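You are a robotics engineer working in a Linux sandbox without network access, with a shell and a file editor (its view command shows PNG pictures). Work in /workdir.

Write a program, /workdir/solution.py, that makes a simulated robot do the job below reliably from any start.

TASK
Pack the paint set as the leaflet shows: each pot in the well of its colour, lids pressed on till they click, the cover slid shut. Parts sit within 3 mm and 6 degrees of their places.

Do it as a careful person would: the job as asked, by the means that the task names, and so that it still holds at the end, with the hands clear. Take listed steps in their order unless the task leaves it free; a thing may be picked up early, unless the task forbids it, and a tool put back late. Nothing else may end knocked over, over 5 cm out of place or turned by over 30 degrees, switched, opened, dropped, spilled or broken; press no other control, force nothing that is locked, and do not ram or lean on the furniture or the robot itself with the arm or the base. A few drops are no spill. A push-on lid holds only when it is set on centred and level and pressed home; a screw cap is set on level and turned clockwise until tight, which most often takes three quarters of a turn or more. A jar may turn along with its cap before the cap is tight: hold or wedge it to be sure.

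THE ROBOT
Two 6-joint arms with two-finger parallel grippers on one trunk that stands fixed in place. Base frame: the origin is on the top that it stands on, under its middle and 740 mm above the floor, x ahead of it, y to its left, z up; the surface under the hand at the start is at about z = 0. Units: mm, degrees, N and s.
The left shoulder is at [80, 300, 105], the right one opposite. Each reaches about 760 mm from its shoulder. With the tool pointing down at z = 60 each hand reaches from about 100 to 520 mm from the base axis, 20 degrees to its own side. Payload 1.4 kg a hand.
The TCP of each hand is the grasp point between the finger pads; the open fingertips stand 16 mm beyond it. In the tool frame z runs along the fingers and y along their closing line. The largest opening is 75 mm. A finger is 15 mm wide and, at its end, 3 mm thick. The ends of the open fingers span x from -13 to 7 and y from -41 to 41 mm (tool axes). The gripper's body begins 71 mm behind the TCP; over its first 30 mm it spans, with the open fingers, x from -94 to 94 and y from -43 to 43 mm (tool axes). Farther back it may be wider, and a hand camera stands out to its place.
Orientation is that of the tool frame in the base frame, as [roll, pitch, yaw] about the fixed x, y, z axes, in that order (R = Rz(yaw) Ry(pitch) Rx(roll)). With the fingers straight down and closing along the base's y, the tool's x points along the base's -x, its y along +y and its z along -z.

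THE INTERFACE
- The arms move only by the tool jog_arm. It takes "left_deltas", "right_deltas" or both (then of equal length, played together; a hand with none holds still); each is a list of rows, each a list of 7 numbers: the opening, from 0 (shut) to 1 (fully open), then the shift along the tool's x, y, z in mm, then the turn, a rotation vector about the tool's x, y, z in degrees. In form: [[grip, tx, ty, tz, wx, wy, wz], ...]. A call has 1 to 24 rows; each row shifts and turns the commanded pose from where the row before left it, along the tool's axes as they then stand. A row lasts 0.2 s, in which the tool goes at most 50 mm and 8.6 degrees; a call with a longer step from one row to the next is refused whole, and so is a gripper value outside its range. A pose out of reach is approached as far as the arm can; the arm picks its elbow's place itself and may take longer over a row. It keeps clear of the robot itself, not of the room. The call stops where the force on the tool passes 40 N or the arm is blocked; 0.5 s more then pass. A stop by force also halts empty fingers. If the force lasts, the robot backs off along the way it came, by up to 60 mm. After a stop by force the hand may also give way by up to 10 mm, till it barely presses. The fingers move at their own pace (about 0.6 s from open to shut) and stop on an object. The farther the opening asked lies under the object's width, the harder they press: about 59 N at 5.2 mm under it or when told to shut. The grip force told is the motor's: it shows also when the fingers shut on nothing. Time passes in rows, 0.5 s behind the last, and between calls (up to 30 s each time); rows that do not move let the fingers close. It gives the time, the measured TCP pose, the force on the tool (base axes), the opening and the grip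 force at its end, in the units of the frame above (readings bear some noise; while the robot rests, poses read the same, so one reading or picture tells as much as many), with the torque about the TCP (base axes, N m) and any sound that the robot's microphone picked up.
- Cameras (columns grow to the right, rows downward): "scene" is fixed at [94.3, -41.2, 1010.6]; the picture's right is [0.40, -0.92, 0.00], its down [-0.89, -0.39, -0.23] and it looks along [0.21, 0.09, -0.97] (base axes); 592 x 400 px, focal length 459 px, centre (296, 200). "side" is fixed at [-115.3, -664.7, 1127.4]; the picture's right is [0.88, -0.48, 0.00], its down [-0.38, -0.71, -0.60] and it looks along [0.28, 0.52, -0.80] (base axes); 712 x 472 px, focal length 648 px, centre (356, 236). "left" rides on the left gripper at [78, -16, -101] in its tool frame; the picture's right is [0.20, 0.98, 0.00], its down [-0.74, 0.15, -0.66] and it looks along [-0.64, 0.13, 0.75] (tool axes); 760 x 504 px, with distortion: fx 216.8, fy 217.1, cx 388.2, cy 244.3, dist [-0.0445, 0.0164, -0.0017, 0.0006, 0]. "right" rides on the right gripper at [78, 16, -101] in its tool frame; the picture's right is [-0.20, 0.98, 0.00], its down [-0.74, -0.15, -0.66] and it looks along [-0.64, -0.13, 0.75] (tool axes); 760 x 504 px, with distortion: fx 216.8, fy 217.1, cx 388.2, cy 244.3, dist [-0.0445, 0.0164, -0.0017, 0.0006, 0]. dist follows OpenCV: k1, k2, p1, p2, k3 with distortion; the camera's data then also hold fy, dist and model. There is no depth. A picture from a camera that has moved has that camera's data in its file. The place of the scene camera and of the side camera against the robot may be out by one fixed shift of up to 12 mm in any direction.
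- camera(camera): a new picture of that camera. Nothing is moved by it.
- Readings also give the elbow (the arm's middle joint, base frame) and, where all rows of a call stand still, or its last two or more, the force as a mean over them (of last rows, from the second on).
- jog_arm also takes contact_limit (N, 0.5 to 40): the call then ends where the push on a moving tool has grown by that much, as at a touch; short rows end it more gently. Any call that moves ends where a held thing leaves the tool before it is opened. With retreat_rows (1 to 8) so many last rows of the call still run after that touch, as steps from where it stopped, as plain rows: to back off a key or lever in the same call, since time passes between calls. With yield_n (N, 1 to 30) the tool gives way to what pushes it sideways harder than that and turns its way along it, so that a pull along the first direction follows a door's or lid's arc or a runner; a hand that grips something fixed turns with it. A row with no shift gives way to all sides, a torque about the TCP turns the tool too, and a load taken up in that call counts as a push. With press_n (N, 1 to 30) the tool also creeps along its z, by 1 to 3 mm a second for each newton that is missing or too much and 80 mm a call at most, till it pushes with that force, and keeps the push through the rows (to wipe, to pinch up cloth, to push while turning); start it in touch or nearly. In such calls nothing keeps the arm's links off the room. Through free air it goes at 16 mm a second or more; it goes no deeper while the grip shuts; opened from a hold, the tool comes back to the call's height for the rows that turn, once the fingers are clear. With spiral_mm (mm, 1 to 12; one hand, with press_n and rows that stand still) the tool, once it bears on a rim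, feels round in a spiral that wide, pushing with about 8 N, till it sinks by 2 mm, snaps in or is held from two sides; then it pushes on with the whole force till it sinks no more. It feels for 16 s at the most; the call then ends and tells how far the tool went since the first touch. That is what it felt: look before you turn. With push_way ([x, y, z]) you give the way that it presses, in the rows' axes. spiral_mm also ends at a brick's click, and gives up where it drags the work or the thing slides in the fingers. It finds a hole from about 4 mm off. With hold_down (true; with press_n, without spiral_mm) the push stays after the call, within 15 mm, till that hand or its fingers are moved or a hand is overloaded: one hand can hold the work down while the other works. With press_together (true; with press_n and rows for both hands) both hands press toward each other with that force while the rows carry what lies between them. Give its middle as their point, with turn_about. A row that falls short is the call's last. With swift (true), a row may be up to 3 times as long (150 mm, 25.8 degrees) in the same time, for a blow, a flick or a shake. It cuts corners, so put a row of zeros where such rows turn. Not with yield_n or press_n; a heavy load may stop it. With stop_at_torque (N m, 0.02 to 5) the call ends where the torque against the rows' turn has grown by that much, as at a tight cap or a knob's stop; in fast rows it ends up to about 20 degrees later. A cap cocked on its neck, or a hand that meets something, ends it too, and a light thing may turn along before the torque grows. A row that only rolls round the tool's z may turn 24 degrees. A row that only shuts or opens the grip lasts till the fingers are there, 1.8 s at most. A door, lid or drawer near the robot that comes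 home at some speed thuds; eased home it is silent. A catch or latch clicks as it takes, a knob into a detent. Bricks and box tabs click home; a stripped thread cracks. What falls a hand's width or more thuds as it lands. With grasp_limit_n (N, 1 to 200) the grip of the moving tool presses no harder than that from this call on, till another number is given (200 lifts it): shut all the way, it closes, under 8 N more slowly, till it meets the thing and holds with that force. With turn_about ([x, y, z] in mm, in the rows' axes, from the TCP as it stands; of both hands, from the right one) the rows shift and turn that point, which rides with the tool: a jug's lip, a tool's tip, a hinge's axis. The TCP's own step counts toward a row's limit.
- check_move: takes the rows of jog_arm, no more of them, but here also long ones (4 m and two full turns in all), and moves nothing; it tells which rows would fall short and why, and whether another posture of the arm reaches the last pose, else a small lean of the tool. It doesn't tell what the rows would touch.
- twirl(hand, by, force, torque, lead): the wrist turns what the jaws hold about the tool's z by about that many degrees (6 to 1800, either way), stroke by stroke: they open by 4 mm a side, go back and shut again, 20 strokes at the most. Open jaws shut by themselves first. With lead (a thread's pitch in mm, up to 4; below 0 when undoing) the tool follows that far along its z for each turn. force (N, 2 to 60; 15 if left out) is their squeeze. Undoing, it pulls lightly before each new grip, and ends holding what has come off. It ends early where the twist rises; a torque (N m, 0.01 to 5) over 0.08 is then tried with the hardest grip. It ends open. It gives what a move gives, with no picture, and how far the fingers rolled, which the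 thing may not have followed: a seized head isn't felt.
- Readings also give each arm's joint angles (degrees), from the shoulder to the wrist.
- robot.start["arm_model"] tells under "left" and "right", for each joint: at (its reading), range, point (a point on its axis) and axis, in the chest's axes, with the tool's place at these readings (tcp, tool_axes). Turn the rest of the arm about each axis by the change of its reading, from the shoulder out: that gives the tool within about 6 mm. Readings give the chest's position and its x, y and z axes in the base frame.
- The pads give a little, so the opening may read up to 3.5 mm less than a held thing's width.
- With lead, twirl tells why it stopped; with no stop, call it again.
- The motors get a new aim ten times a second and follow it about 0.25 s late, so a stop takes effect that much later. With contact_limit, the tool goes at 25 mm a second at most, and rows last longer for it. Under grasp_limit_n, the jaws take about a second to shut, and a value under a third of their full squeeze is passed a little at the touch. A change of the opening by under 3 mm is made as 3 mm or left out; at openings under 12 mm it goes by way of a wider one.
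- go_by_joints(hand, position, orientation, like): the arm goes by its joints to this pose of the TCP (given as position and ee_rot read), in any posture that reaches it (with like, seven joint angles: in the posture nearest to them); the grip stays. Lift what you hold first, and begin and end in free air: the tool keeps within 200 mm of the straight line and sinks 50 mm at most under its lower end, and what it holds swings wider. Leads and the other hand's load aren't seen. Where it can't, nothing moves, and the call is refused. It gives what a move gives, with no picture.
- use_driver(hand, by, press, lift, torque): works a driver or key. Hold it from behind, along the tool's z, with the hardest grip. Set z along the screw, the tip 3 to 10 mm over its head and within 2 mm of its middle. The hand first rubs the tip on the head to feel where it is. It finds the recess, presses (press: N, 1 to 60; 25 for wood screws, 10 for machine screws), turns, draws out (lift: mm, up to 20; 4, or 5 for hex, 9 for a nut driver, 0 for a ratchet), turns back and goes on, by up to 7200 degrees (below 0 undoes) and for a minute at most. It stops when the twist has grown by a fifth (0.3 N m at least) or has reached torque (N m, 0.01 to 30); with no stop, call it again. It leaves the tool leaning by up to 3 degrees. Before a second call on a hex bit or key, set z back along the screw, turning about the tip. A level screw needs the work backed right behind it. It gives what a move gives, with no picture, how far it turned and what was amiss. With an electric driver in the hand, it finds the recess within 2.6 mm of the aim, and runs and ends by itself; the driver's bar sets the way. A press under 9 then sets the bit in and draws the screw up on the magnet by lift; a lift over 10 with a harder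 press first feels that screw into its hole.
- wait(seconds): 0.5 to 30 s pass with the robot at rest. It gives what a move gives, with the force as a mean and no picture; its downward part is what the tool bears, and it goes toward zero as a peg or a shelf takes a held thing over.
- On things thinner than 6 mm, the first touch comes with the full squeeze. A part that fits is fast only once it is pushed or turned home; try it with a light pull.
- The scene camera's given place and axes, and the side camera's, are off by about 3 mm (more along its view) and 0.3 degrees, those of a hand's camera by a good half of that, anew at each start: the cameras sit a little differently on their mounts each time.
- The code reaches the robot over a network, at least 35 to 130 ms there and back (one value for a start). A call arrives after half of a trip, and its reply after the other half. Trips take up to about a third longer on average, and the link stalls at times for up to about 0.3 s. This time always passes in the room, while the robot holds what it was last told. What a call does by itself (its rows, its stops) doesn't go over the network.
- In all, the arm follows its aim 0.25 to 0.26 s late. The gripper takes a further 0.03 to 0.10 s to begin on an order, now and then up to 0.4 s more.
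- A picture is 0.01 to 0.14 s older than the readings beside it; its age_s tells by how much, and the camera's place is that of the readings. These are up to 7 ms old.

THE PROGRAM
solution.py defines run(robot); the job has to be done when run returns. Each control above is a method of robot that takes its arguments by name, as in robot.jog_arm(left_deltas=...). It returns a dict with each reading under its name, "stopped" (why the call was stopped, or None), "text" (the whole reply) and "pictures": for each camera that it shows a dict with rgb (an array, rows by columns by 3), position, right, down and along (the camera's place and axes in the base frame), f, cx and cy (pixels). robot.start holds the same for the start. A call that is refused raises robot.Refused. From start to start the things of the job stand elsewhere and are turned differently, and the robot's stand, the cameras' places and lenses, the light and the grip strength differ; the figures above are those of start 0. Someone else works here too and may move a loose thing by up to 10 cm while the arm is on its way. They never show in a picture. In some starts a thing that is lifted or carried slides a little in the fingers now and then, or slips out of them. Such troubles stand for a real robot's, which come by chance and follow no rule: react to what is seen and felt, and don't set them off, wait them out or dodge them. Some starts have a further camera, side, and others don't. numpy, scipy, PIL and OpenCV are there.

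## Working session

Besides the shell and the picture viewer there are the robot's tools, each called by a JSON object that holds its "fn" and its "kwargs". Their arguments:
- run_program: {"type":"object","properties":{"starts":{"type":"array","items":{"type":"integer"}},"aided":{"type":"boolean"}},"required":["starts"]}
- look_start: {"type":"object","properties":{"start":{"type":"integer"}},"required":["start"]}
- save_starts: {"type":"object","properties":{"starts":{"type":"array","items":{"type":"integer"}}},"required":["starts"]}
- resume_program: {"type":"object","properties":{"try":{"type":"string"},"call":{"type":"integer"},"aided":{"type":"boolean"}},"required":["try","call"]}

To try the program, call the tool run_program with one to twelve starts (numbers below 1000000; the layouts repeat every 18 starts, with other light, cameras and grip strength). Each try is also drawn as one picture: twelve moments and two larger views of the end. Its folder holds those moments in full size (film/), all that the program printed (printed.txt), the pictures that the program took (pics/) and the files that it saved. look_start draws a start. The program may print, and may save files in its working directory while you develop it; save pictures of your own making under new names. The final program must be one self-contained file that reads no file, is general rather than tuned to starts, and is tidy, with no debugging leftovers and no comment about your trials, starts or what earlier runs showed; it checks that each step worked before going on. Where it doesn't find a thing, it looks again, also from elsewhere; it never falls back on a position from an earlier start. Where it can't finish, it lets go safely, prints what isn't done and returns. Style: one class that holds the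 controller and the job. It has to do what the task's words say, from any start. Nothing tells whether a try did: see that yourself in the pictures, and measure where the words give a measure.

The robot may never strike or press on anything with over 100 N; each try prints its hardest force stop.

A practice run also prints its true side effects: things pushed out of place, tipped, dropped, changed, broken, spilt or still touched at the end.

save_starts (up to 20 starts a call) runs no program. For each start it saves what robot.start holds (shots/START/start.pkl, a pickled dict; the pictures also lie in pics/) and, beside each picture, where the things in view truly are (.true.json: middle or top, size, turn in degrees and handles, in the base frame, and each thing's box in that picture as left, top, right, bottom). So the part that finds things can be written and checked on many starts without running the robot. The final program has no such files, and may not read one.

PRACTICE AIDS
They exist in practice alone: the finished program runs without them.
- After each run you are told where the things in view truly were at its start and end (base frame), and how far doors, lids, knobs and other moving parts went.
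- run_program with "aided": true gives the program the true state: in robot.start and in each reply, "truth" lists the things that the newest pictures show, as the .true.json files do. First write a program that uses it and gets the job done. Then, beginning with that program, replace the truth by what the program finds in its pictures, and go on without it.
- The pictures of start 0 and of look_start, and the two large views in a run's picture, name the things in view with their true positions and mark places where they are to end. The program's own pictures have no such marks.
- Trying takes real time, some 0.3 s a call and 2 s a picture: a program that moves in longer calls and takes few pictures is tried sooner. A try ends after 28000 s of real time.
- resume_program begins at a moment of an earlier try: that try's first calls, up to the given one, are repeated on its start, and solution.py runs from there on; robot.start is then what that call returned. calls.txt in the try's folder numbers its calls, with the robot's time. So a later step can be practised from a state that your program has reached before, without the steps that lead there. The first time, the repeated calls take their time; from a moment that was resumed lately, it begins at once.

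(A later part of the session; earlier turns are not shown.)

```bash
cd /workdir; wc -l src/*.py w/*.py; cat src/p0_head.py src/p1_geom.py
```

```text
     8 src/p0_head.py
   179 src/p1_geom.py
   190 src/p2_shapes.py
   214 src/p3_vision.py
   340 src/p4_robot.py
    11 w/a5.py
    13 w/a6.py
    24 w/a7.py
    12 w/a8.py
    27 w/c1.py
    54 w/common.py
    53 w/dev.py
    48 w/dev2.py
     8 w/ed.py
    21 w/exp2.py
    31 w/exp3.py
    35 w/exp4.py
    77 w/exp5.py
    38 w/exp6.py
    25 w/f1.py
    45 w/f10.py
    16 w/f2.py
    26 w/f3.py
    24 w/f4.py
    21 w/f5.py
    30 w/f6.py
    12 w/f7.py
    23 w/f8.py
    10 w/f9.py
    94 w/fit.py
    16 w/g1.py
    12 w/g2.py
    48 w/kin.py
    20 w/lib.py
    59 w/pf.py
    22 w/pf2.py
    22 w/show.py
    10 w/t1.py
    13 w/tab.py
    19 w/v1.py
  1950 total
"""Packs the paint set: dividers, pots, brush, lids and cover, in the leaflet's order."""
from types import SimpleNamespace as Record

import cv2
import numpy as np
from scipy.optimize import least_squares
from scipy.spatial import ConvexHull
from scipy.spatial.transform import Rotation


# ---------------------------------------------------------------- rigid motions

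def turn(axis, degrees):
    """Rotation about axis 0, 1 or 2 as a 4 x 4 pose; an array of angles gives an array of poses."""
    angle = np.radians(degrees)
    i, j = (axis + 1) % 3, (axis + 2) % 3
    pose = np.tile(np.eye(4), np.shape(angle) + (1, 1))
    pose[..., i, i] = pose[..., j, j] = np.cos(angle)
    pose[..., j, i] = np.sin(angle)
    pose[..., i, j] = -np.sin(angle)
    return pose


def at(x=0.0, y=0.0, z=0.0, yaw=0.0):
    """Level pose, or poses, at a place."""
    x, y, z, yaw = np.broadcast_arrays(x, y, z, yaw)
    pose = turn(2, yaw)
    pose[..., :3, 3] = np.stack([x, y, z], -1)
    return pose


def motion(six):
    """Pose, or poses, from a shift in mm and a rotation vector in degrees."""
    six = np.asarray(six, float)
    pose = at(six[..., 0], six[..., 1], six[..., 2])
    pose[..., :3, :3] = Rotation.from_rotvec(six[..., 3:], degrees=True).as_matrix()
    return pose


def six_of(pose):
    return np.concatenate([pose[..., :3, 3], Rotation.from_matrix(pose[..., :3, :3]).as_rotvec(degrees=True)], -1)


def inv(pose):
    return np.linalg.inv(pose)


def apply(pose, points):
    return np.asarray(points, float) @ np.swapaxes(pose[..., :3, :3], -1, -2) + pose[..., None, :3, 3]


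def raised(pose, height):
    return at(z=height) @ pose


def spread_of(*sigmas):
    """Covariance of a pose from its uncertainty along and about three axes."""
    return np.diag(np.square(np.array(sigmas, float)))


def spread_at(pose, spread):
    """The same uncertainty, told for a frame that is fixed at pose in the first one."""
    rates = six_of(inv(pose) @ motion(np.eye(6) * 0.01) @ pose).T / 0.01
    return rates @ spread @ rates.T


def yaw_of(pose):
    return np.degrees(np.arctan2(pose[..., 1, 0], pose[..., 0, 0]))


def tilt_of(pose):
    return np.degrees(np.arccos(np.clip(pose[..., 2, 2], -1, 1)))


def levelled(pose, z=0.0):
    return at(pose[0, 3], pose[1, 3], z, yaw_of(pose))


def gap(a, b):
    """Horizontal distance between poses."""
    return np.linalg.norm(a[..., :2, 3] - b[..., :2, 3], axis=-1)


def wrap(degrees):
    return (degrees + 180) % 360 - 180


def grid(*axes):
    return np.stack([g.ravel() for g in np.meshgrid(*axes, indexing="ij")], -1).astype(float)


# ---------------------------------------------------------------- arm kinematics

DOWN = np.diag([-1.0, 1.0, -1.0, 1.0])


def hold_at(x, y, z, heading, lean):
    """Tool pose that has its pads on a point; the camera looks along heading and the fingers lean that way."""
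    return at(x, y, z, heading) @ DOWN @ turn(1, -np.asarray(lean, float)) @ at(z=-10)


def read_pose(reply, name):
    pose = at(*reply[name + "_position"])
    pose[:3, :3] = Rotation.from_euler("xyz", reply[name + "_ee_rot"], degrees=True).as_matrix()
    return pose


def arm_links(start, name):
    """Link lengths and joint ranges of an arm: a swivel, three hinges, a wrist swing and a roll."""
    model, chest, used = start["arm_model"][name], np.array(start["chest position"]), [0, 1, 3, 4, 5, 6]
    points, axes = np.array(model["point"])[used] + chest, np.array(model["axis"])[used]
    tool = at(*(model["tcp"] + chest))
    tool[:3, :3] = Rotation.from_matrix(np.transpose(model["tool_axes"])).as_matrix()
    wrist = points[5] + axes[5] * ((points[4] - points[5]) @ axes[5])
    links = Record(base=points[0, :2], shoulder=(np.linalg.norm(points[1, :2] - points[0, :2]), points[1, 2]),
                   upper=np.linalg.norm(points[2] - points[1]), fore=np.linalg.norm(points[3] - points[2]),
                   drop=np.linalg.norm(wrist - points[3]), crank=apply(inv(tool), [wrist])[0])
    angles = joint_angles(links, tool)
    sense = np.sign([axes[0, 2], *axes[1:4, 1], axes[4, 0], axes[5, 2]])
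    travel = np.array(model["range"])[used] - np.array(model["at"])[used, None]
    links.limits = np.sort(angles[:, None] + sense[:, None] * travel, axis=1)
    return links


def joint_frames(links, angles):
    """Poses of the shoulder, elbow, forearm's end, wrist and tool."""
    a = np.moveaxis(np.asarray(angles, float), -1, 0)
    shoulder = at(*links.base, 0, a[0]) @ at(links.shoulder[0], 0, links.shoulder[1]) @ turn(1, a[1])
    elbow = shoulder @ at(links.upper) @ turn(1, a[2])
    end = elbow @ at(links.fore) @ turn(1, a[3])
    wrist = end @ at(z=-links.drop) @ turn(0, a[4])
    return shoulder, elbow, end, wrist, wrist @ turn(2, a[5]) @ DOWN @ at(*-links.crank)


def tool_pose(links, angles):
    return joint_frames(links, angles)[-1]


def joint_angles(links, pose):
    """Elbow-up joint angles in degrees for tool poses; NaN beyond the arm's length."""
    wrist = pose[..., :3, :3] @ links.crank + pose[..., :3, 3]
    dx, dy = wrist[..., 0] - links.base[0], wrist[..., 1] - links.base[1]
    swivel = np.arctan2(dy, dx)
    m = turn(2, -np.degrees(swivel)) @ pose @ DOWN
    pitch = np.arctan2(m[..., 0, 2], m[..., 2, 2])
    swing = np.arcsin(np.clip(-m[..., 1, 2], -1, 1))
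    roll = np.arctan2(m[..., 1, 0], m[..., 1, 1])
    out = np.hypot(dx, dy) + links.drop * np.sin(pitch) - links.shoulder[0]
    up = wrist[..., 2] + links.drop * np.cos(pitch) - links.shoulder[1]
    cosine = (out ** 2 + up ** 2 - links.upper ** 2 - links.fore ** 2) / (2 * links.upper * links.fore)
    elbow = np.where(np.abs(cosine) < 1, np.arccos(np.clip(cosine, -1, 1)), np.nan)
    lift = -np.arctan2(up, out) - np.arctan2(links.fore * np.sin(elbow), links.upper + links.fore * np.cos(elbow))
    return np.degrees(np.stack([swivel, lift, elbow, pitch - lift - elbow, swing, roll], -1))


def room(links, angles):
    """Degrees left to the nearest joint limit, with a stretched elbow counted as one; negative when out of reach."""
    low = np.maximum(links.limits[:, 0], [-180, -180, 12, -180, -180, -180])
    return np.nan_to_num(np.minimum(angles - low, links.limits[:, 1] - angles), nan=-99).min(-1)


def bearing(links, pose):
    """Direction in degrees from an arm's base to a pose."""
    return np.degrees(np.arctan2(pose[..., 1, 3] - links.base[1], pose[..., 0, 3] - links.base[0]))


def arc(links, start, goal, share, height, dip):
    """Tool poses on a way round the arm's base that rises by height and draws in by dip; a level load stays level."""
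    ends = np.array([start, goal])
    swivel = bearing(links, ends)
    heading = np.degrees(np.arctan2(-ends[:, 0, 1], ends[:, 1, 1]))
    rest = inv(at(*ends[:, :3, 3].T, heading)) @ ends
    values = np.column_stack([swivel, np.linalg.norm(ends[:, :2, 3] - links.base, axis=1), ends[:, 2, 3],
                              wrap(heading - swivel)])
    swivel, radius, z, heading = (values[0] + np.outer(share, values[1] - values[0])).T
    bulge = np.minimum(1, 1.6 * np.sin(np.pi * share))
    radius = radius - bulge * np.clip(radius - 190, 0, dip)
    poses = at(*links.base, 0, swivel) @ at(radius, 0, z + bulge * height, heading)
    return poses @ rest[0] @ motion(np.outer(share, six_of(inv(rest[0]) @ rest[1])))


def sag(angles):
    """Degrees by which the links bend under their weight, unseen by the motors."""
    lift, fore, pitch = np.moveaxis(np.radians(np.cumsum(angles[..., 1:4], -1)), -1, 0)
    zero = np.zeros_like(lift)
    return np.stack([zero, np.cos(lift) + 0.25 * np.cos(fore) - 0.3 * np.sin(pitch),
                     0.25 * np.cos(fore) - 0.3 * np.sin(pitch), -0.7 * np.sin(pitch), zero, zero], -1)
```

```bash
cd /workdir; cat src/p2_shapes.py
```

```text
# ---------------------------------------------------------------- shapes

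TABLE, WHITE, DARK, WOOD, BROWN, ORANGE, RED, YELLOW, GREEN, BLUE, PURPLE, OTHER, UNSEEN, AROUND = range(14)
PAINTS = {"red": RED, "yellow": YELLOW, "green": GREEN, "blue": BLUE}
FLOOR, WELL_FLOOR, LEDGE, SHELF, RIM = 10.0, 7.0, 30.0, 44.0, 53.0
WELL_X, WELL_Y = (-64.5, -21.5, 21.5, 64.5), 20.0
SLOT_X, SLOT_Y = (-43.0, 0.0, 43.0), -16.0
BRUSH_Y = -37.0


def solid(corners, colour=DARK):
    """Convex body; a face is a row of outward normal and offset."""
    corners = np.asarray(corners, float)
    return Record(corners=corners, faces=np.unique(ConvexHull(corners).equations.round(6), axis=0), colour=colour)


def box(xs, ys, zs, colour=WOOD):
    return solid(grid(xs, ys, zs), colour)


def circle(radius, z, count=14):
    return apply(turn(2, np.arange(count) * 360 / count), [[radius, 0, z]])[:, 0]


def drum(radius, low, high, colour, top_radius=None):
    return solid(np.vstack([circle(radius, low), circle(top_radius or radius, high)]), colour)


def moved(pose, solids):
    back = inv(pose)
    return [Record(corners=apply(pose, s.corners), faces=s.faces @ back, colour=s.colour) for s in solids]


def line(*corners, step=4.0):
    """Edge samples along a polyline: rows of a point, the stretch it stands for, and a radius (0 for a sharp edge)."""
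    rows = []
    for a, b in zip(np.array(corners[:-1], float), np.array(corners[1:], float)):
        length = np.linalg.norm(b - a)
        count = max(2, round(length / step))
        rows += [[*(a + (b - a) * (k + 0.5) / count), *(b - a) / count, 0.0] for k in range(count)]
    return np.array(rows)


def ring(radius, z, count=36):
    points = circle(radius, z, count)
    return np.column_stack([points, np.cross([0, 0, 2 * np.pi / count], points), np.zeros(count)])


def flanks(radius, low, high, step=2.5):
    """Samples of the two outlines of a cylinder about z, which depend on where it is seen from."""
    rows = line((0, 0, low), (0, 0, high), step=step)
    return np.vstack([rows + np.eye(7)[6] * side * radius for side in (-1, 1)])


def moved_edges(pose, edges):
    return np.column_stack([apply(pose, edges[:, :3]), edges[:, 3:6] @ pose[:3, :3].T, edges[:, 6]])


def shape_of(solids, edges, colour, period):
    """A model: period is the turn in degrees after which it looks the same, 0 for a round thing."""
    corners = np.vstack([s.corners for s in solids])
    return Record(solids=solids, edges=np.vstack(edges), colour=colour, period=period,
                  low=corners.min(0), high=corners.max(0))


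def case_shape():
    """The case: x points to its open end and y to the side of the wells."""
    solids = [box((-88, 88), (-58, 58), (0, FLOOR)), box((-95, -88), (-65, 65), (0, RIM)),
              box((88, 95), (-62, 62), (0, SHELF))]
    edges = [line((66, -65, RIM), (-95, -65, RIM), (-95, 65, RIM), (66, 65, RIM), (66, 57.8, RIM), (-87.8, 57.8, RIM),
                  (-87.8, -57.8, RIM), (66, -57.8, RIM), (66, -65, RIM)),
             line((66, -57.8, SHELF), (87.85, -57.8, SHELF), (87.85, 57.8, SHELF), (66, 57.8, SHELF)),
             line((95, -60, SHELF), (95, 60, SHELF)),
             line((-95, -65, 0), (95, -65, 0), (95, 65, 0), (-95, 65, 0), (-95, -65, 0), step=8)]
    for s in (-1, 1):
        solids += [box((-95, 66), (s * 58, s * 65), (0, RIM)), box((66, 95), (s * 58, s * 62), (0, SHELF)),
                   box((66, 95), (s * 62, s * 65), (0, 49)), box((-88, 88), (s * 55, s * 58), (0, LEDGE)),
                   box((s * 85, s * 88), (-58, 58), (0, LEDGE))]
        edges += [line((68, s * y, 49.1), (95, s * y, 49.1)) for y in (62.1, 65)]
        edges += [line((s * 95, y, 2), (s * 95, y, SHELF), step=7) for y in (-65, 65)]
        for z in (FLOOR, LEDGE - 1):
            edges += [line((x - 17, s * 54.9, z), (x + 17, s * 54.9, z), step=6) for x in WELL_X]
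            edges += [line((s * 84.9, a, z), (s * 84.9, b, z), step=6) for a, b in ((-50, -20), (-12, 50))]
        for side in (-2.3, 2.3):
            edges += [line((x + side, s * 54.9, 12), (x + side, s * 54.9, 27)) for x in SLOT_X]
            edges += [line((s * 84.9, SLOT_Y + side, 12), (s * 84.9, SLOT_Y + side, 27))]
    for x, colour in zip(WELL_X, PAINTS.values()):
        solids += moved(at(x, WELL_Y), [drum(15, FLOOR - 1, FLOOR + 0.1, colour)])
        edges += [moved_edges(at(x, WELL_Y), ring(15.7, FLOOR, 24))]
    return shape_of(solids, edges, WOOD, 360)


def divider_shape(half, notches, colour):
    """A strip along x; a notch in its top is given by its middle and its half width."""
    stops = [-half] + [x + s * wide for x, wide in notches for s in (-1, 1)] + [half]
    solids = [box(span, (-2, 2), (0, 11 if k % 2 else 22), colour) for k, span in enumerate(zip(stops, stops[1:]))]
    edges = [line((s * half, y, 2), (s * half, y, 22), step=2) for s in (-1, 1) for y in (-2.1, 2.1)]
    for a, b in zip(stops[::2], stops[1::2]):
        edges += [line((a, y, 22), (b, y, 22), step=3) for y in (-2.15, 2.15)]
        edges += [line((x, -1.5, 22), (x, 1.5, 22), step=0.7) for x in (a, b)]
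    return shape_of(solids, edges, colour, 180 if len(notches) > 1 else 360)


def rack_shape():
    """The plate that holds the dividers; its origin lies under the long one."""
    outline = line((-97, -116, 10), (97, -116, 10), (97, 12, 10), (-97, 12, 10), (-97, -116, 10), step=5)
    return shape_of([box((-97, 97), (-116, 12), (0, 10), BROWN)], [outline], BROWN, 360)


def pot_shape(colour):
    solids = [drum(15, 0, 25, colour), drum(14.2, 25, 31.1, WHITE), drum(12.5, 31, 32, colour)]
    edges = [ring(15, 0), ring(14.25, 24.8), ring(14.45, 31.1), ring(12.55, 32), flanks(15, 2, 23)]
    return shape_of(solids, edges, colour, 0)


def lid_shape():
    return shape_of([drum(16, 0, 10, WHITE)], [ring(16.05, 0), ring(16.05, 10, 48), flanks(16, 1, 9)], WHITE, 0)


def brush_shape():
    """The brush lies along x with its bristles ahead."""
    lying = at(z=6) @ turn(1, 90)
    solids = [drum(5.8, -75, 28.5, PURPLE), drum(5.6, 28.5, 50.5, OTHER), drum(5.8, 50.5, 76, WOOD, 2.5)]
    edges = [flanks(5.9, -69, 49, 3), ring(5.9, 28.5, 20), ring(5.8, 50.5, 20), ring(3.8, -75.5, 16), ring(1.8, 75.5, 8)]
    return shape_of(moved(lying, solids), [moved_edges(lying, e) for e in edges], PURPLE, 360)


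def cover_shape():
    solids = [box((-93, 93), (-61, 61), (0, 3.8)), box((-6.2, 6.2), (-20, 20), (3.8, 19))]
    canopy = [(-50 + 31 * np.cos(a), 11 + 24 * np.sin(a), z) for a in np.linspace(0, np.pi, 7) for z in (3, 3.9)]
    solids += [solid(apply(at(yaw=yaw), canopy), RED) for yaw in (0, 180)]
    edges = [line(*[(x * a, y * b, z) for a, b in ((1, 1), (-1, 1), (-1, -1), (1, -1), (1, 1))], step=3)
             for x, y, z in ((93, 61, 3.8), (93, 61, 0), (6.4, 20.1, 19))]
    return shape_of(solids, edges, WOOD, 180)


def finger_shape(width):
    """The two fingers in the tool frame at an opening."""
    solids, edges = [], []
    for s in (-1, 1):
        y = s * width / 2
        solids += [solid([(x, y + s * thick, z) for z, xs, most in ((16, (-7, 7), 2.5), (-57, (-56, 7), 22))
                          for x in xs for thick in (0, most)])]
        edges += [line((8, y + s * 1.2, 12), (6.4, y + s * 9.8, -22), step=2),
                  line((-9.5, y, 12), (-31.5, y, -22), step=2)]
    return shape_of(solids, edges, DARK, 360)


def hand_balls(width):
    """Balls that fill the fingers, palm, camera and wrist, as rows of a centre in the tool frame and a radius."""
    balls = [(x, s * (width / 2 + thick / 2), z, thick / 2)
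             for z, back, thick in ((15, -6, 2.5), (8, -11, 3.5), (0, -17, 5), (-10, -23, 7), (-22, -30, 10), (-38, -38, 17))
             for x in np.linspace(back, 7 - thick / 2, 3) for s in (-1, 1)]
    balls += [(x, y, -80, 22) for x in (-70, -40, -10) for y in (-38, 0, 38)]
    balls += [(45, 0, -115, 22), (82, -16, -115, 24), (82, 16, -115, 24)]
    return np.array(balls + [(-44, 0, z, 42) for z in (-125, -165, -205, -245)])


def joined(shape, parts):
    """A shape together with other shapes at poses in its frame."""
    solids = shape.solids + [s for other, pose in parts for s in moved(pose, other.solids)]
    edges = [shape.edges] + [moved_edges(pose, other.edges) for other, pose in parts]
    return shape_of(solids, edges, shape.colour, shape.period)


def entry_depths(eye, rays, solids, shrink=0.0):
    """For each solid and ray, how many ray lengths from the eye the ray enters it; infinity where it misses."""
    depths = np.full((len(solids) + 1, len(rays)), np.inf)
    for row, body in zip(depths, solids):
        rate = rays @ body.faces[:, :3].T + 1e-12
        crossing = -(body.faces @ [*eye, 1] + shrink) / rate
        enter, leave = np.where(rate < 0, crossing, 0).max(1), np.where(rate > 0, crossing, np.inf).min(1)
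        row[enter < leave] = enter[enter < leave]
    return depths


def hidden(eye, points, solids):
    return entry_depths(eye, points - eye, solids, 0.3).min(0) < 1


def clearance(points, solids, within=40.0):
    """Distance of points from the nearest solid, negative inside; capped at within."""
    flat = points.reshape(-1, 3)
    least = np.full(len(flat), within)
    for body in solids:
        near = np.flatnonzero(((flat > body.corners.min(0) - within) & (flat < body.corners.max(0) + within)).all(1))
        least[near] = np.minimum(least[near], (flat[near] @ body.faces[:, :3].T + body.faces[:, 3]).max(1))
    return least.reshape(points.shape[:-1])
```

```bash
cd /workdir; cat src/p3_vision.py
```

```text
# ---------------------------------------------------------------- pictures

def camera_pose(picture):
    pose = at(*picture["position"])
    pose[:3, :3] = Rotation.from_matrix(np.column_stack([picture[k] for k in ("right", "down", "along")])).as_matrix()
    return pose


def view_of(picture, pose, hand=()):
    """A picture with its camera's pose and a colour label for each pixel; the solids in hand are masked out."""
    rgb = np.asarray(picture["rgb"], np.float32)
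    shift = 0.0 if "dist" in picture else -0.5
    view = Record(pose=pose, eye=pose[:3, 3], rgb=cv2.GaussianBlur(rgb, (0, 0), 0.7), size=np.array(rgb.shape[1::-1]),
                  focal=np.array([picture["f"], picture.get("fy", picture["f"])]),
                  centre=np.array([picture["cx"], picture["cy"]]) + shift,
                  dist=np.array(picture.get("dist", np.zeros(5)), float))
    mask = np.zeros(rgb.shape[:2], np.uint8)
    for body in hand:
        cv2.fillConvexPoly(mask, cv2.convexHull(project(view, body.corners)[0].round().astype(np.int32)), 1)
    view.labels = np.where(cv2.dilate(mask, np.ones((5, 5))), UNSEEN, colour_labels(view)).astype(np.uint8)
    return view


def project(view, points):
    """Pixels of points in the base frame, and whether they lie in the picture."""
    local = (points - view.eye) @ view.pose[:3, :3]
    depth = np.maximum(local[..., 2], 1.0)
    x, y = np.clip(local[..., 0] / depth, -3, 3), np.clip(local[..., 1] / depth, -3, 3)
    k1, k2, p1, p2, k3 = view.dist
    r2 = x * x + y * y
    gain = 1 + r2 * (k1 + r2 * (k2 + r2 * k3))
    bent = x * gain + 2 * p1 * x * y + p2 * (r2 + 2 * x * x), y * gain + 2 * p2 * x * y + p1 * (r2 + 2 * y * y)
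    pixels = np.stack(bent, -1) * view.focal + view.centre
    return pixels, (local[..., 2] > 10) & (r2 < 4.5) & ((pixels > 2) & (pixels < view.size - 3)).all(-1)


def labels_at(view, points):
    pixels, inside = project(view, points)
    index = np.where(inside[..., None], pixels + 0.5, 0).astype(int)
    return np.where(inside, view.labels[index[..., 1], index[..., 0]], UNSEEN)


def colour_labels(view):
    """Colour classes after a white balance on the grey table; white is told from it by local brightness."""
    pixels, inside = project(view, grid(range(0, 480, 6), range(-600, 500, 6), [0]))
    samples = view.rgb[pixels[inside, 1].astype(int), pixels[inside, 0].astype(int)]
    samples = samples[(np.ptp(samples, axis=1) < 0.2 * samples.max(1)) & (samples.max(1) > 70)]
    grey = np.median(samples, 0) if len(samples) > 30 else np.full(3, 135.0)
    hue, sat, value = cv2.split(cv2.cvtColor(view.rgb / grey.astype(np.float32), cv2.COLOR_RGB2HSV))
    neutral = (sat < 0.17) | (sat * value < 0.07)
    step = 9 if view.dist.any() else 4
    coarse = np.where(neutral & (value > 0.55), value, 1.0)[::step, ::step]
    local = cv2.resize(cv2.medianBlur(np.clip(coarse * 100, 0, 255).astype(np.uint8), 17), tuple(view.size)) / 100
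    rules = [(neutral & (value > 1.2 * local), WHITE), (neutral & (value > 0.5 * local), TABLE), (neutral, DARK),
             ((hue < 11) | (hue > 335), RED), ((hue < 26.5) & (sat > 0.52), ORANGE),
             ((hue < 26.5) & (value < 0.75), BROWN), ((hue < 39) | ((hue < 65) & (sat < 0.4)), WOOD),
             (hue < 65, YELLOW), (hue < 150, GREEN), (hue < 195, OTHER), (hue < 245, BLUE), (hue < 310, PURPLE)]
    return np.select(*zip(*rules), OTHER)


def swatches(shape, eye):
    """What colours a shape shows to an eye in its own frame: points, labels, and a table that scores what is seen."""
    random = np.random.default_rng(0)
    aims = [random.uniform(shape.low - (7, 7, 0), shape.high + (7, 7, 0), (260, 3))]
    aims += [random.dirichlet(np.full(len(s.corners), 0.3), 14) @ s.corners
             for s in shape.solids if s.colour != shape.colour]
    aims += [random.uniform(shape.low, shape.high, (40, 3)) * keep + bound * (1 - keep) + out * (1 - keep)
             for keep in 1 - np.eye(3)[:2] for bound, out in ((shape.low, -4), (shape.high, 4))]
    rays = np.vstack(aims) - eye
    depths = entry_depths(eye, rays, shape.solids)
    hit = np.isfinite(depths.min(0))
    colours = np.array([s.colour for s in shape.solids] + [AROUND])
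    labels = np.where(hit, colours[depths.argmin(0)], AROUND)
    points = eye + rays * np.where(hit, depths.min(0), 1.0)[:, None]
    scores = np.eye(AROUND + 1)
    scores[AROUND] = 0.6
    scores[AROUND, [TABLE, shape.colour]] = 1.0, 0.0
    scores[:, [DARK, UNSEEN]] = 0.45
    return points[labels != OTHER], labels[labels != OTHER], scores


def colour_match(view, poses, points, labels, scores):
    """How well poses agree with the picture's colours, from 0 to 1; rare colours count for more."""
    weights = np.bincount(labels)[labels] ** -0.6
    return scores[labels, labels_at(view, apply(poses, points))] @ weights / weights.sum()


def best_offset(score, spread, rounds, count):
    """Cross-entropy search for the offset with the highest score, starting from a normal spread about zero."""
    random, mean, cov = np.random.default_rng(0), np.zeros(len(spread)), spread
    for _ in range(rounds):
        trials = random.multivariate_normal(mean, cov, count, method="eigh")
        elite = trials[np.argsort(score(trials))[-count // 10:]]
        mean, cov = elite.mean(0), 0.8 * np.cov(elite.T) + 0.2 * cov
    return mean


def fit_colours(view, shape, pose, spread, blockers=()):
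    """The pose near a given one that best matches the picture's colours, and its score."""
    for scale in (1.0, 0.15):
        points, labels, scores = swatches(shape, apply(inv(pose), [view.eye])[0])
        free = ~hidden(view.eye, apply(pose, points), blockers)
        if free.sum() < 20:
            return pose, 0.0
        match = lambda poses: colour_match(view, poses, points[free], labels[free], scores)
        pose = pose @ motion(best_offset(lambda six: match(pose @ motion(six)), spread * scale, 6, 160))
    return pose, match(pose)


def find(view, shape, allowed, count=1):
    """The best upright places on the table for a shape, as (score, pose); allowed filters points in the base frame."""
    size = shape.high - shape.low
    cell = np.clip(size[:2].mean() / 8, 5, 18)
    seeds = grid(np.arange(-120, 640, cell), np.arange(-900, 620, cell), [size[2] * 0.7])
    seeds = seeds[labels_at(view, seeds) == shape.colour]
    seeds = seeds[allowed(seeds)]
    if not len(seeds):
        return []
    seeds = seeds[::len(seeds) // 900 + 1]
    yaws = np.arange(0, shape.period or 1, 12)
    poses = at(seeds[:, :1], seeds[:, 1:2], 0, yaws).reshape(-1, 4, 4)
    points, labels, scores = swatches(shape, np.array([0, 0, 3000.0]))
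    score = np.concatenate([colour_match(view, part, points[::2], labels[::2], scores)
                            for part in np.array_split(poses, len(poses) // 1500 + 1)])
    spread = np.diag(np.square([cell, cell, 0, 0, 0, 7 * bool(shape.period)]))
    found = []
    while len(found) < count + 2 and score.max() > 0.4:
        best = poses[score.argmax()]
        pose, value = fit_colours(view, shape, best, spread)
        found.append((value, pose))
        turned = np.abs(wrap(yaw_of(poses) - yaw_of(best))) > 40
        score[(gap(poses, best) < 0.7 * size[:2].max()) & ~turned] = 0
    found.sort(key=lambda entry: -entry[0])
    return [entry for k, entry in enumerate(found) if all(gap(entry[1], p) > 25 for _, p in found[:k])][:count]


def visible_edges(view, shape, pose, blockers):
    """Edge samples that the camera can see: points and stretches in the shape's frame."""
    eye = apply(inv(pose), [view.eye])[0]
    points, stretch, radius = shape.edges[:, :3], shape.edges[:, 3:6], shape.edges[:, 6:]
    along = stretch / np.linalg.norm(stretch, axis=1, keepdims=True)
    across = np.cross(along, eye - points)
    distance = np.linalg.norm(across, axis=1, keepdims=True) + 1e-9
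    across, share = across / distance, np.clip(radius / distance, -1, 1)
    points = points + radius * (across * np.sqrt(1 - share ** 2) + np.cross(across, along) * share)
    placed = apply(pose, points)
    seen = ~hidden(eye, points, shape.solids) & ~hidden(view.eye, placed, blockers) & (labels_at(view, placed) != UNSEEN)
    seen &= distance[:, 0] > 0.25 * np.linalg.norm(eye - points, axis=1)
    return points[seen], stretch[seen]


def edge_profiles(view, pose, points, stretch, offsets):
    """For each edge sample: the colour contrast across it at pixel offsets, its rate with the pose, and its weight."""
    pixels = project(view, apply(pose, points))[0]
    tangent = (project(view, apply(pose, points + 0.1 * stretch))[0] - pixels) * 10
    length = np.linalg.norm(tangent, axis=1) + 1e-9
    tangent /= length[:, None]
    normal = tangent[:, ::-1] * (-1, 1)
    rates = ((project(view, apply(pose @ motion(np.eye(6) * 0.01), points))[0] - pixels) * normal).sum(-1).T / 0.01
    steps = np.concatenate([[offsets[0] - 0.5], offsets, [offsets[-1] + 0.5]])
    maps = [(pixels[:, None] + steps[:, None] * normal[:, None] + side * tangent[:, None]).astype(np.float32)
            for side in (-1.2, 0, 1.2)]
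    colour = np.mean([cv2.remap(view.rgb, m, None, cv2.INTER_CUBIC, borderMode=cv2.BORDER_REPLICATE) for m in maps], 0)
    weights = np.minimum(length / 2.5, 1)
    return np.linalg.norm(colour[:, 2:] - colour[:, :-2], axis=2), rates, weights * min(1, 80 / weights.sum())


def snap_to_edges(view, shape, pose, prior, trust, blockers):
    """Draws a pose onto the nearest edges in the picture, held back by the prior pose."""
    offsets = np.arange(-6, 7) / 2
    fit = Record(pose=prior, spread=inv(trust), count=0, share=0.0, score=-np.inf)
    for _ in range(3):
        points, stretch = visible_edges(view, shape, pose, blockers)
        if len(points) < 12:
            return fit
        contrast, rates, worth = edge_profiles(view, pose, points, stretch, offsets)
        left, middle, right = contrast[:, :-2], contrast[:, 1:-1], contrast[:, 2:]
        peaks = (middle >= left) & (middle > right) & (middle > 4)
        index = np.arange(len(points)), (peaks * np.minimum(middle, 25) * np.exp(-offsets[1:-1] ** 2 / 4)).argmax(1)
        a, b, c = left[index], middle[index], right[index]
        miss = offsets[1:-1][index[1]] + np.clip(0.25 * (a - c) / np.minimum(a - 2 * b + c, -1e-6), -0.5, 0.5)
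        six, away = np.zeros(6), six_of(inv(prior) @ pose)
        for _ in range(5):
            weights = worth * peaks[index] * b / (b + 6) / (0.3 ** 2 + 0.5 * (miss - rates @ six) ** 2)
            normal = trust + rates.T @ (weights[:, None] * rates)
            six = np.linalg.solve(normal, rates.T @ (weights * miss) - trust @ away)
        pose, miss = pose @ motion(six), miss - rates @ six
    score = 3 * worth @ (peaks[index] * b / (b + 12) * np.exp(-miss ** 2)) - 0.5 * (six + away) @ trust @ (six + away)
    share = np.average(peaks[index] & (np.abs(miss) < 0.8), weights=worth)
    return Record(pose=pose, spread=inv(normal), count=len(points), share=share, score=score)


def fit_edges(view, shape, prior, spread, blockers=(), start=None):
    """Pose of a shape from its edges, given a prior pose and its covariance in mm and degrees along the shape's axes.

    The result holds the pose, its covariance, the number of edge samples in sight and the share of them found.
    """
    trust = inv(spread + 1e-6 * np.eye(6))
    pose, roam = (prior, spread) if start is None else (start, inv(trust + np.diag([0.1, 0.1, 0.1, 0.3, 0.3, 0.3])))
    starts = [pose]
    points, stretch = visible_edges(view, shape, pose, blockers)
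    if len(points) >= 12:
        contrast, rates, worth = edge_profiles(view, pose, points, stretch, np.arange(-32, 33) / 2)
        strength = cv2.GaussianBlur(contrast / (contrast + 12), (0, 0), 1.0, sigmaY=0.01)
        rows, away = np.arange(len(points)), six_of(inv(prior) @ pose)

        def score(six):
            columns = np.clip(six @ rates.T * 2 + 32.5, 0, 64).astype(int)
            return 3 * strength[rows, columns] @ worth - 0.5 * ((six + away) @ trust * (six + away)).sum(1)

        starts += [pose @ motion(best_offset(score, roam * scale, 10, 600)) for scale in (1.0, 0.3)]
    return max((snap_to_edges(view, shape, pose, prior, trust, blockers) for pose in starts), key=lambda fit: fit.score)
```

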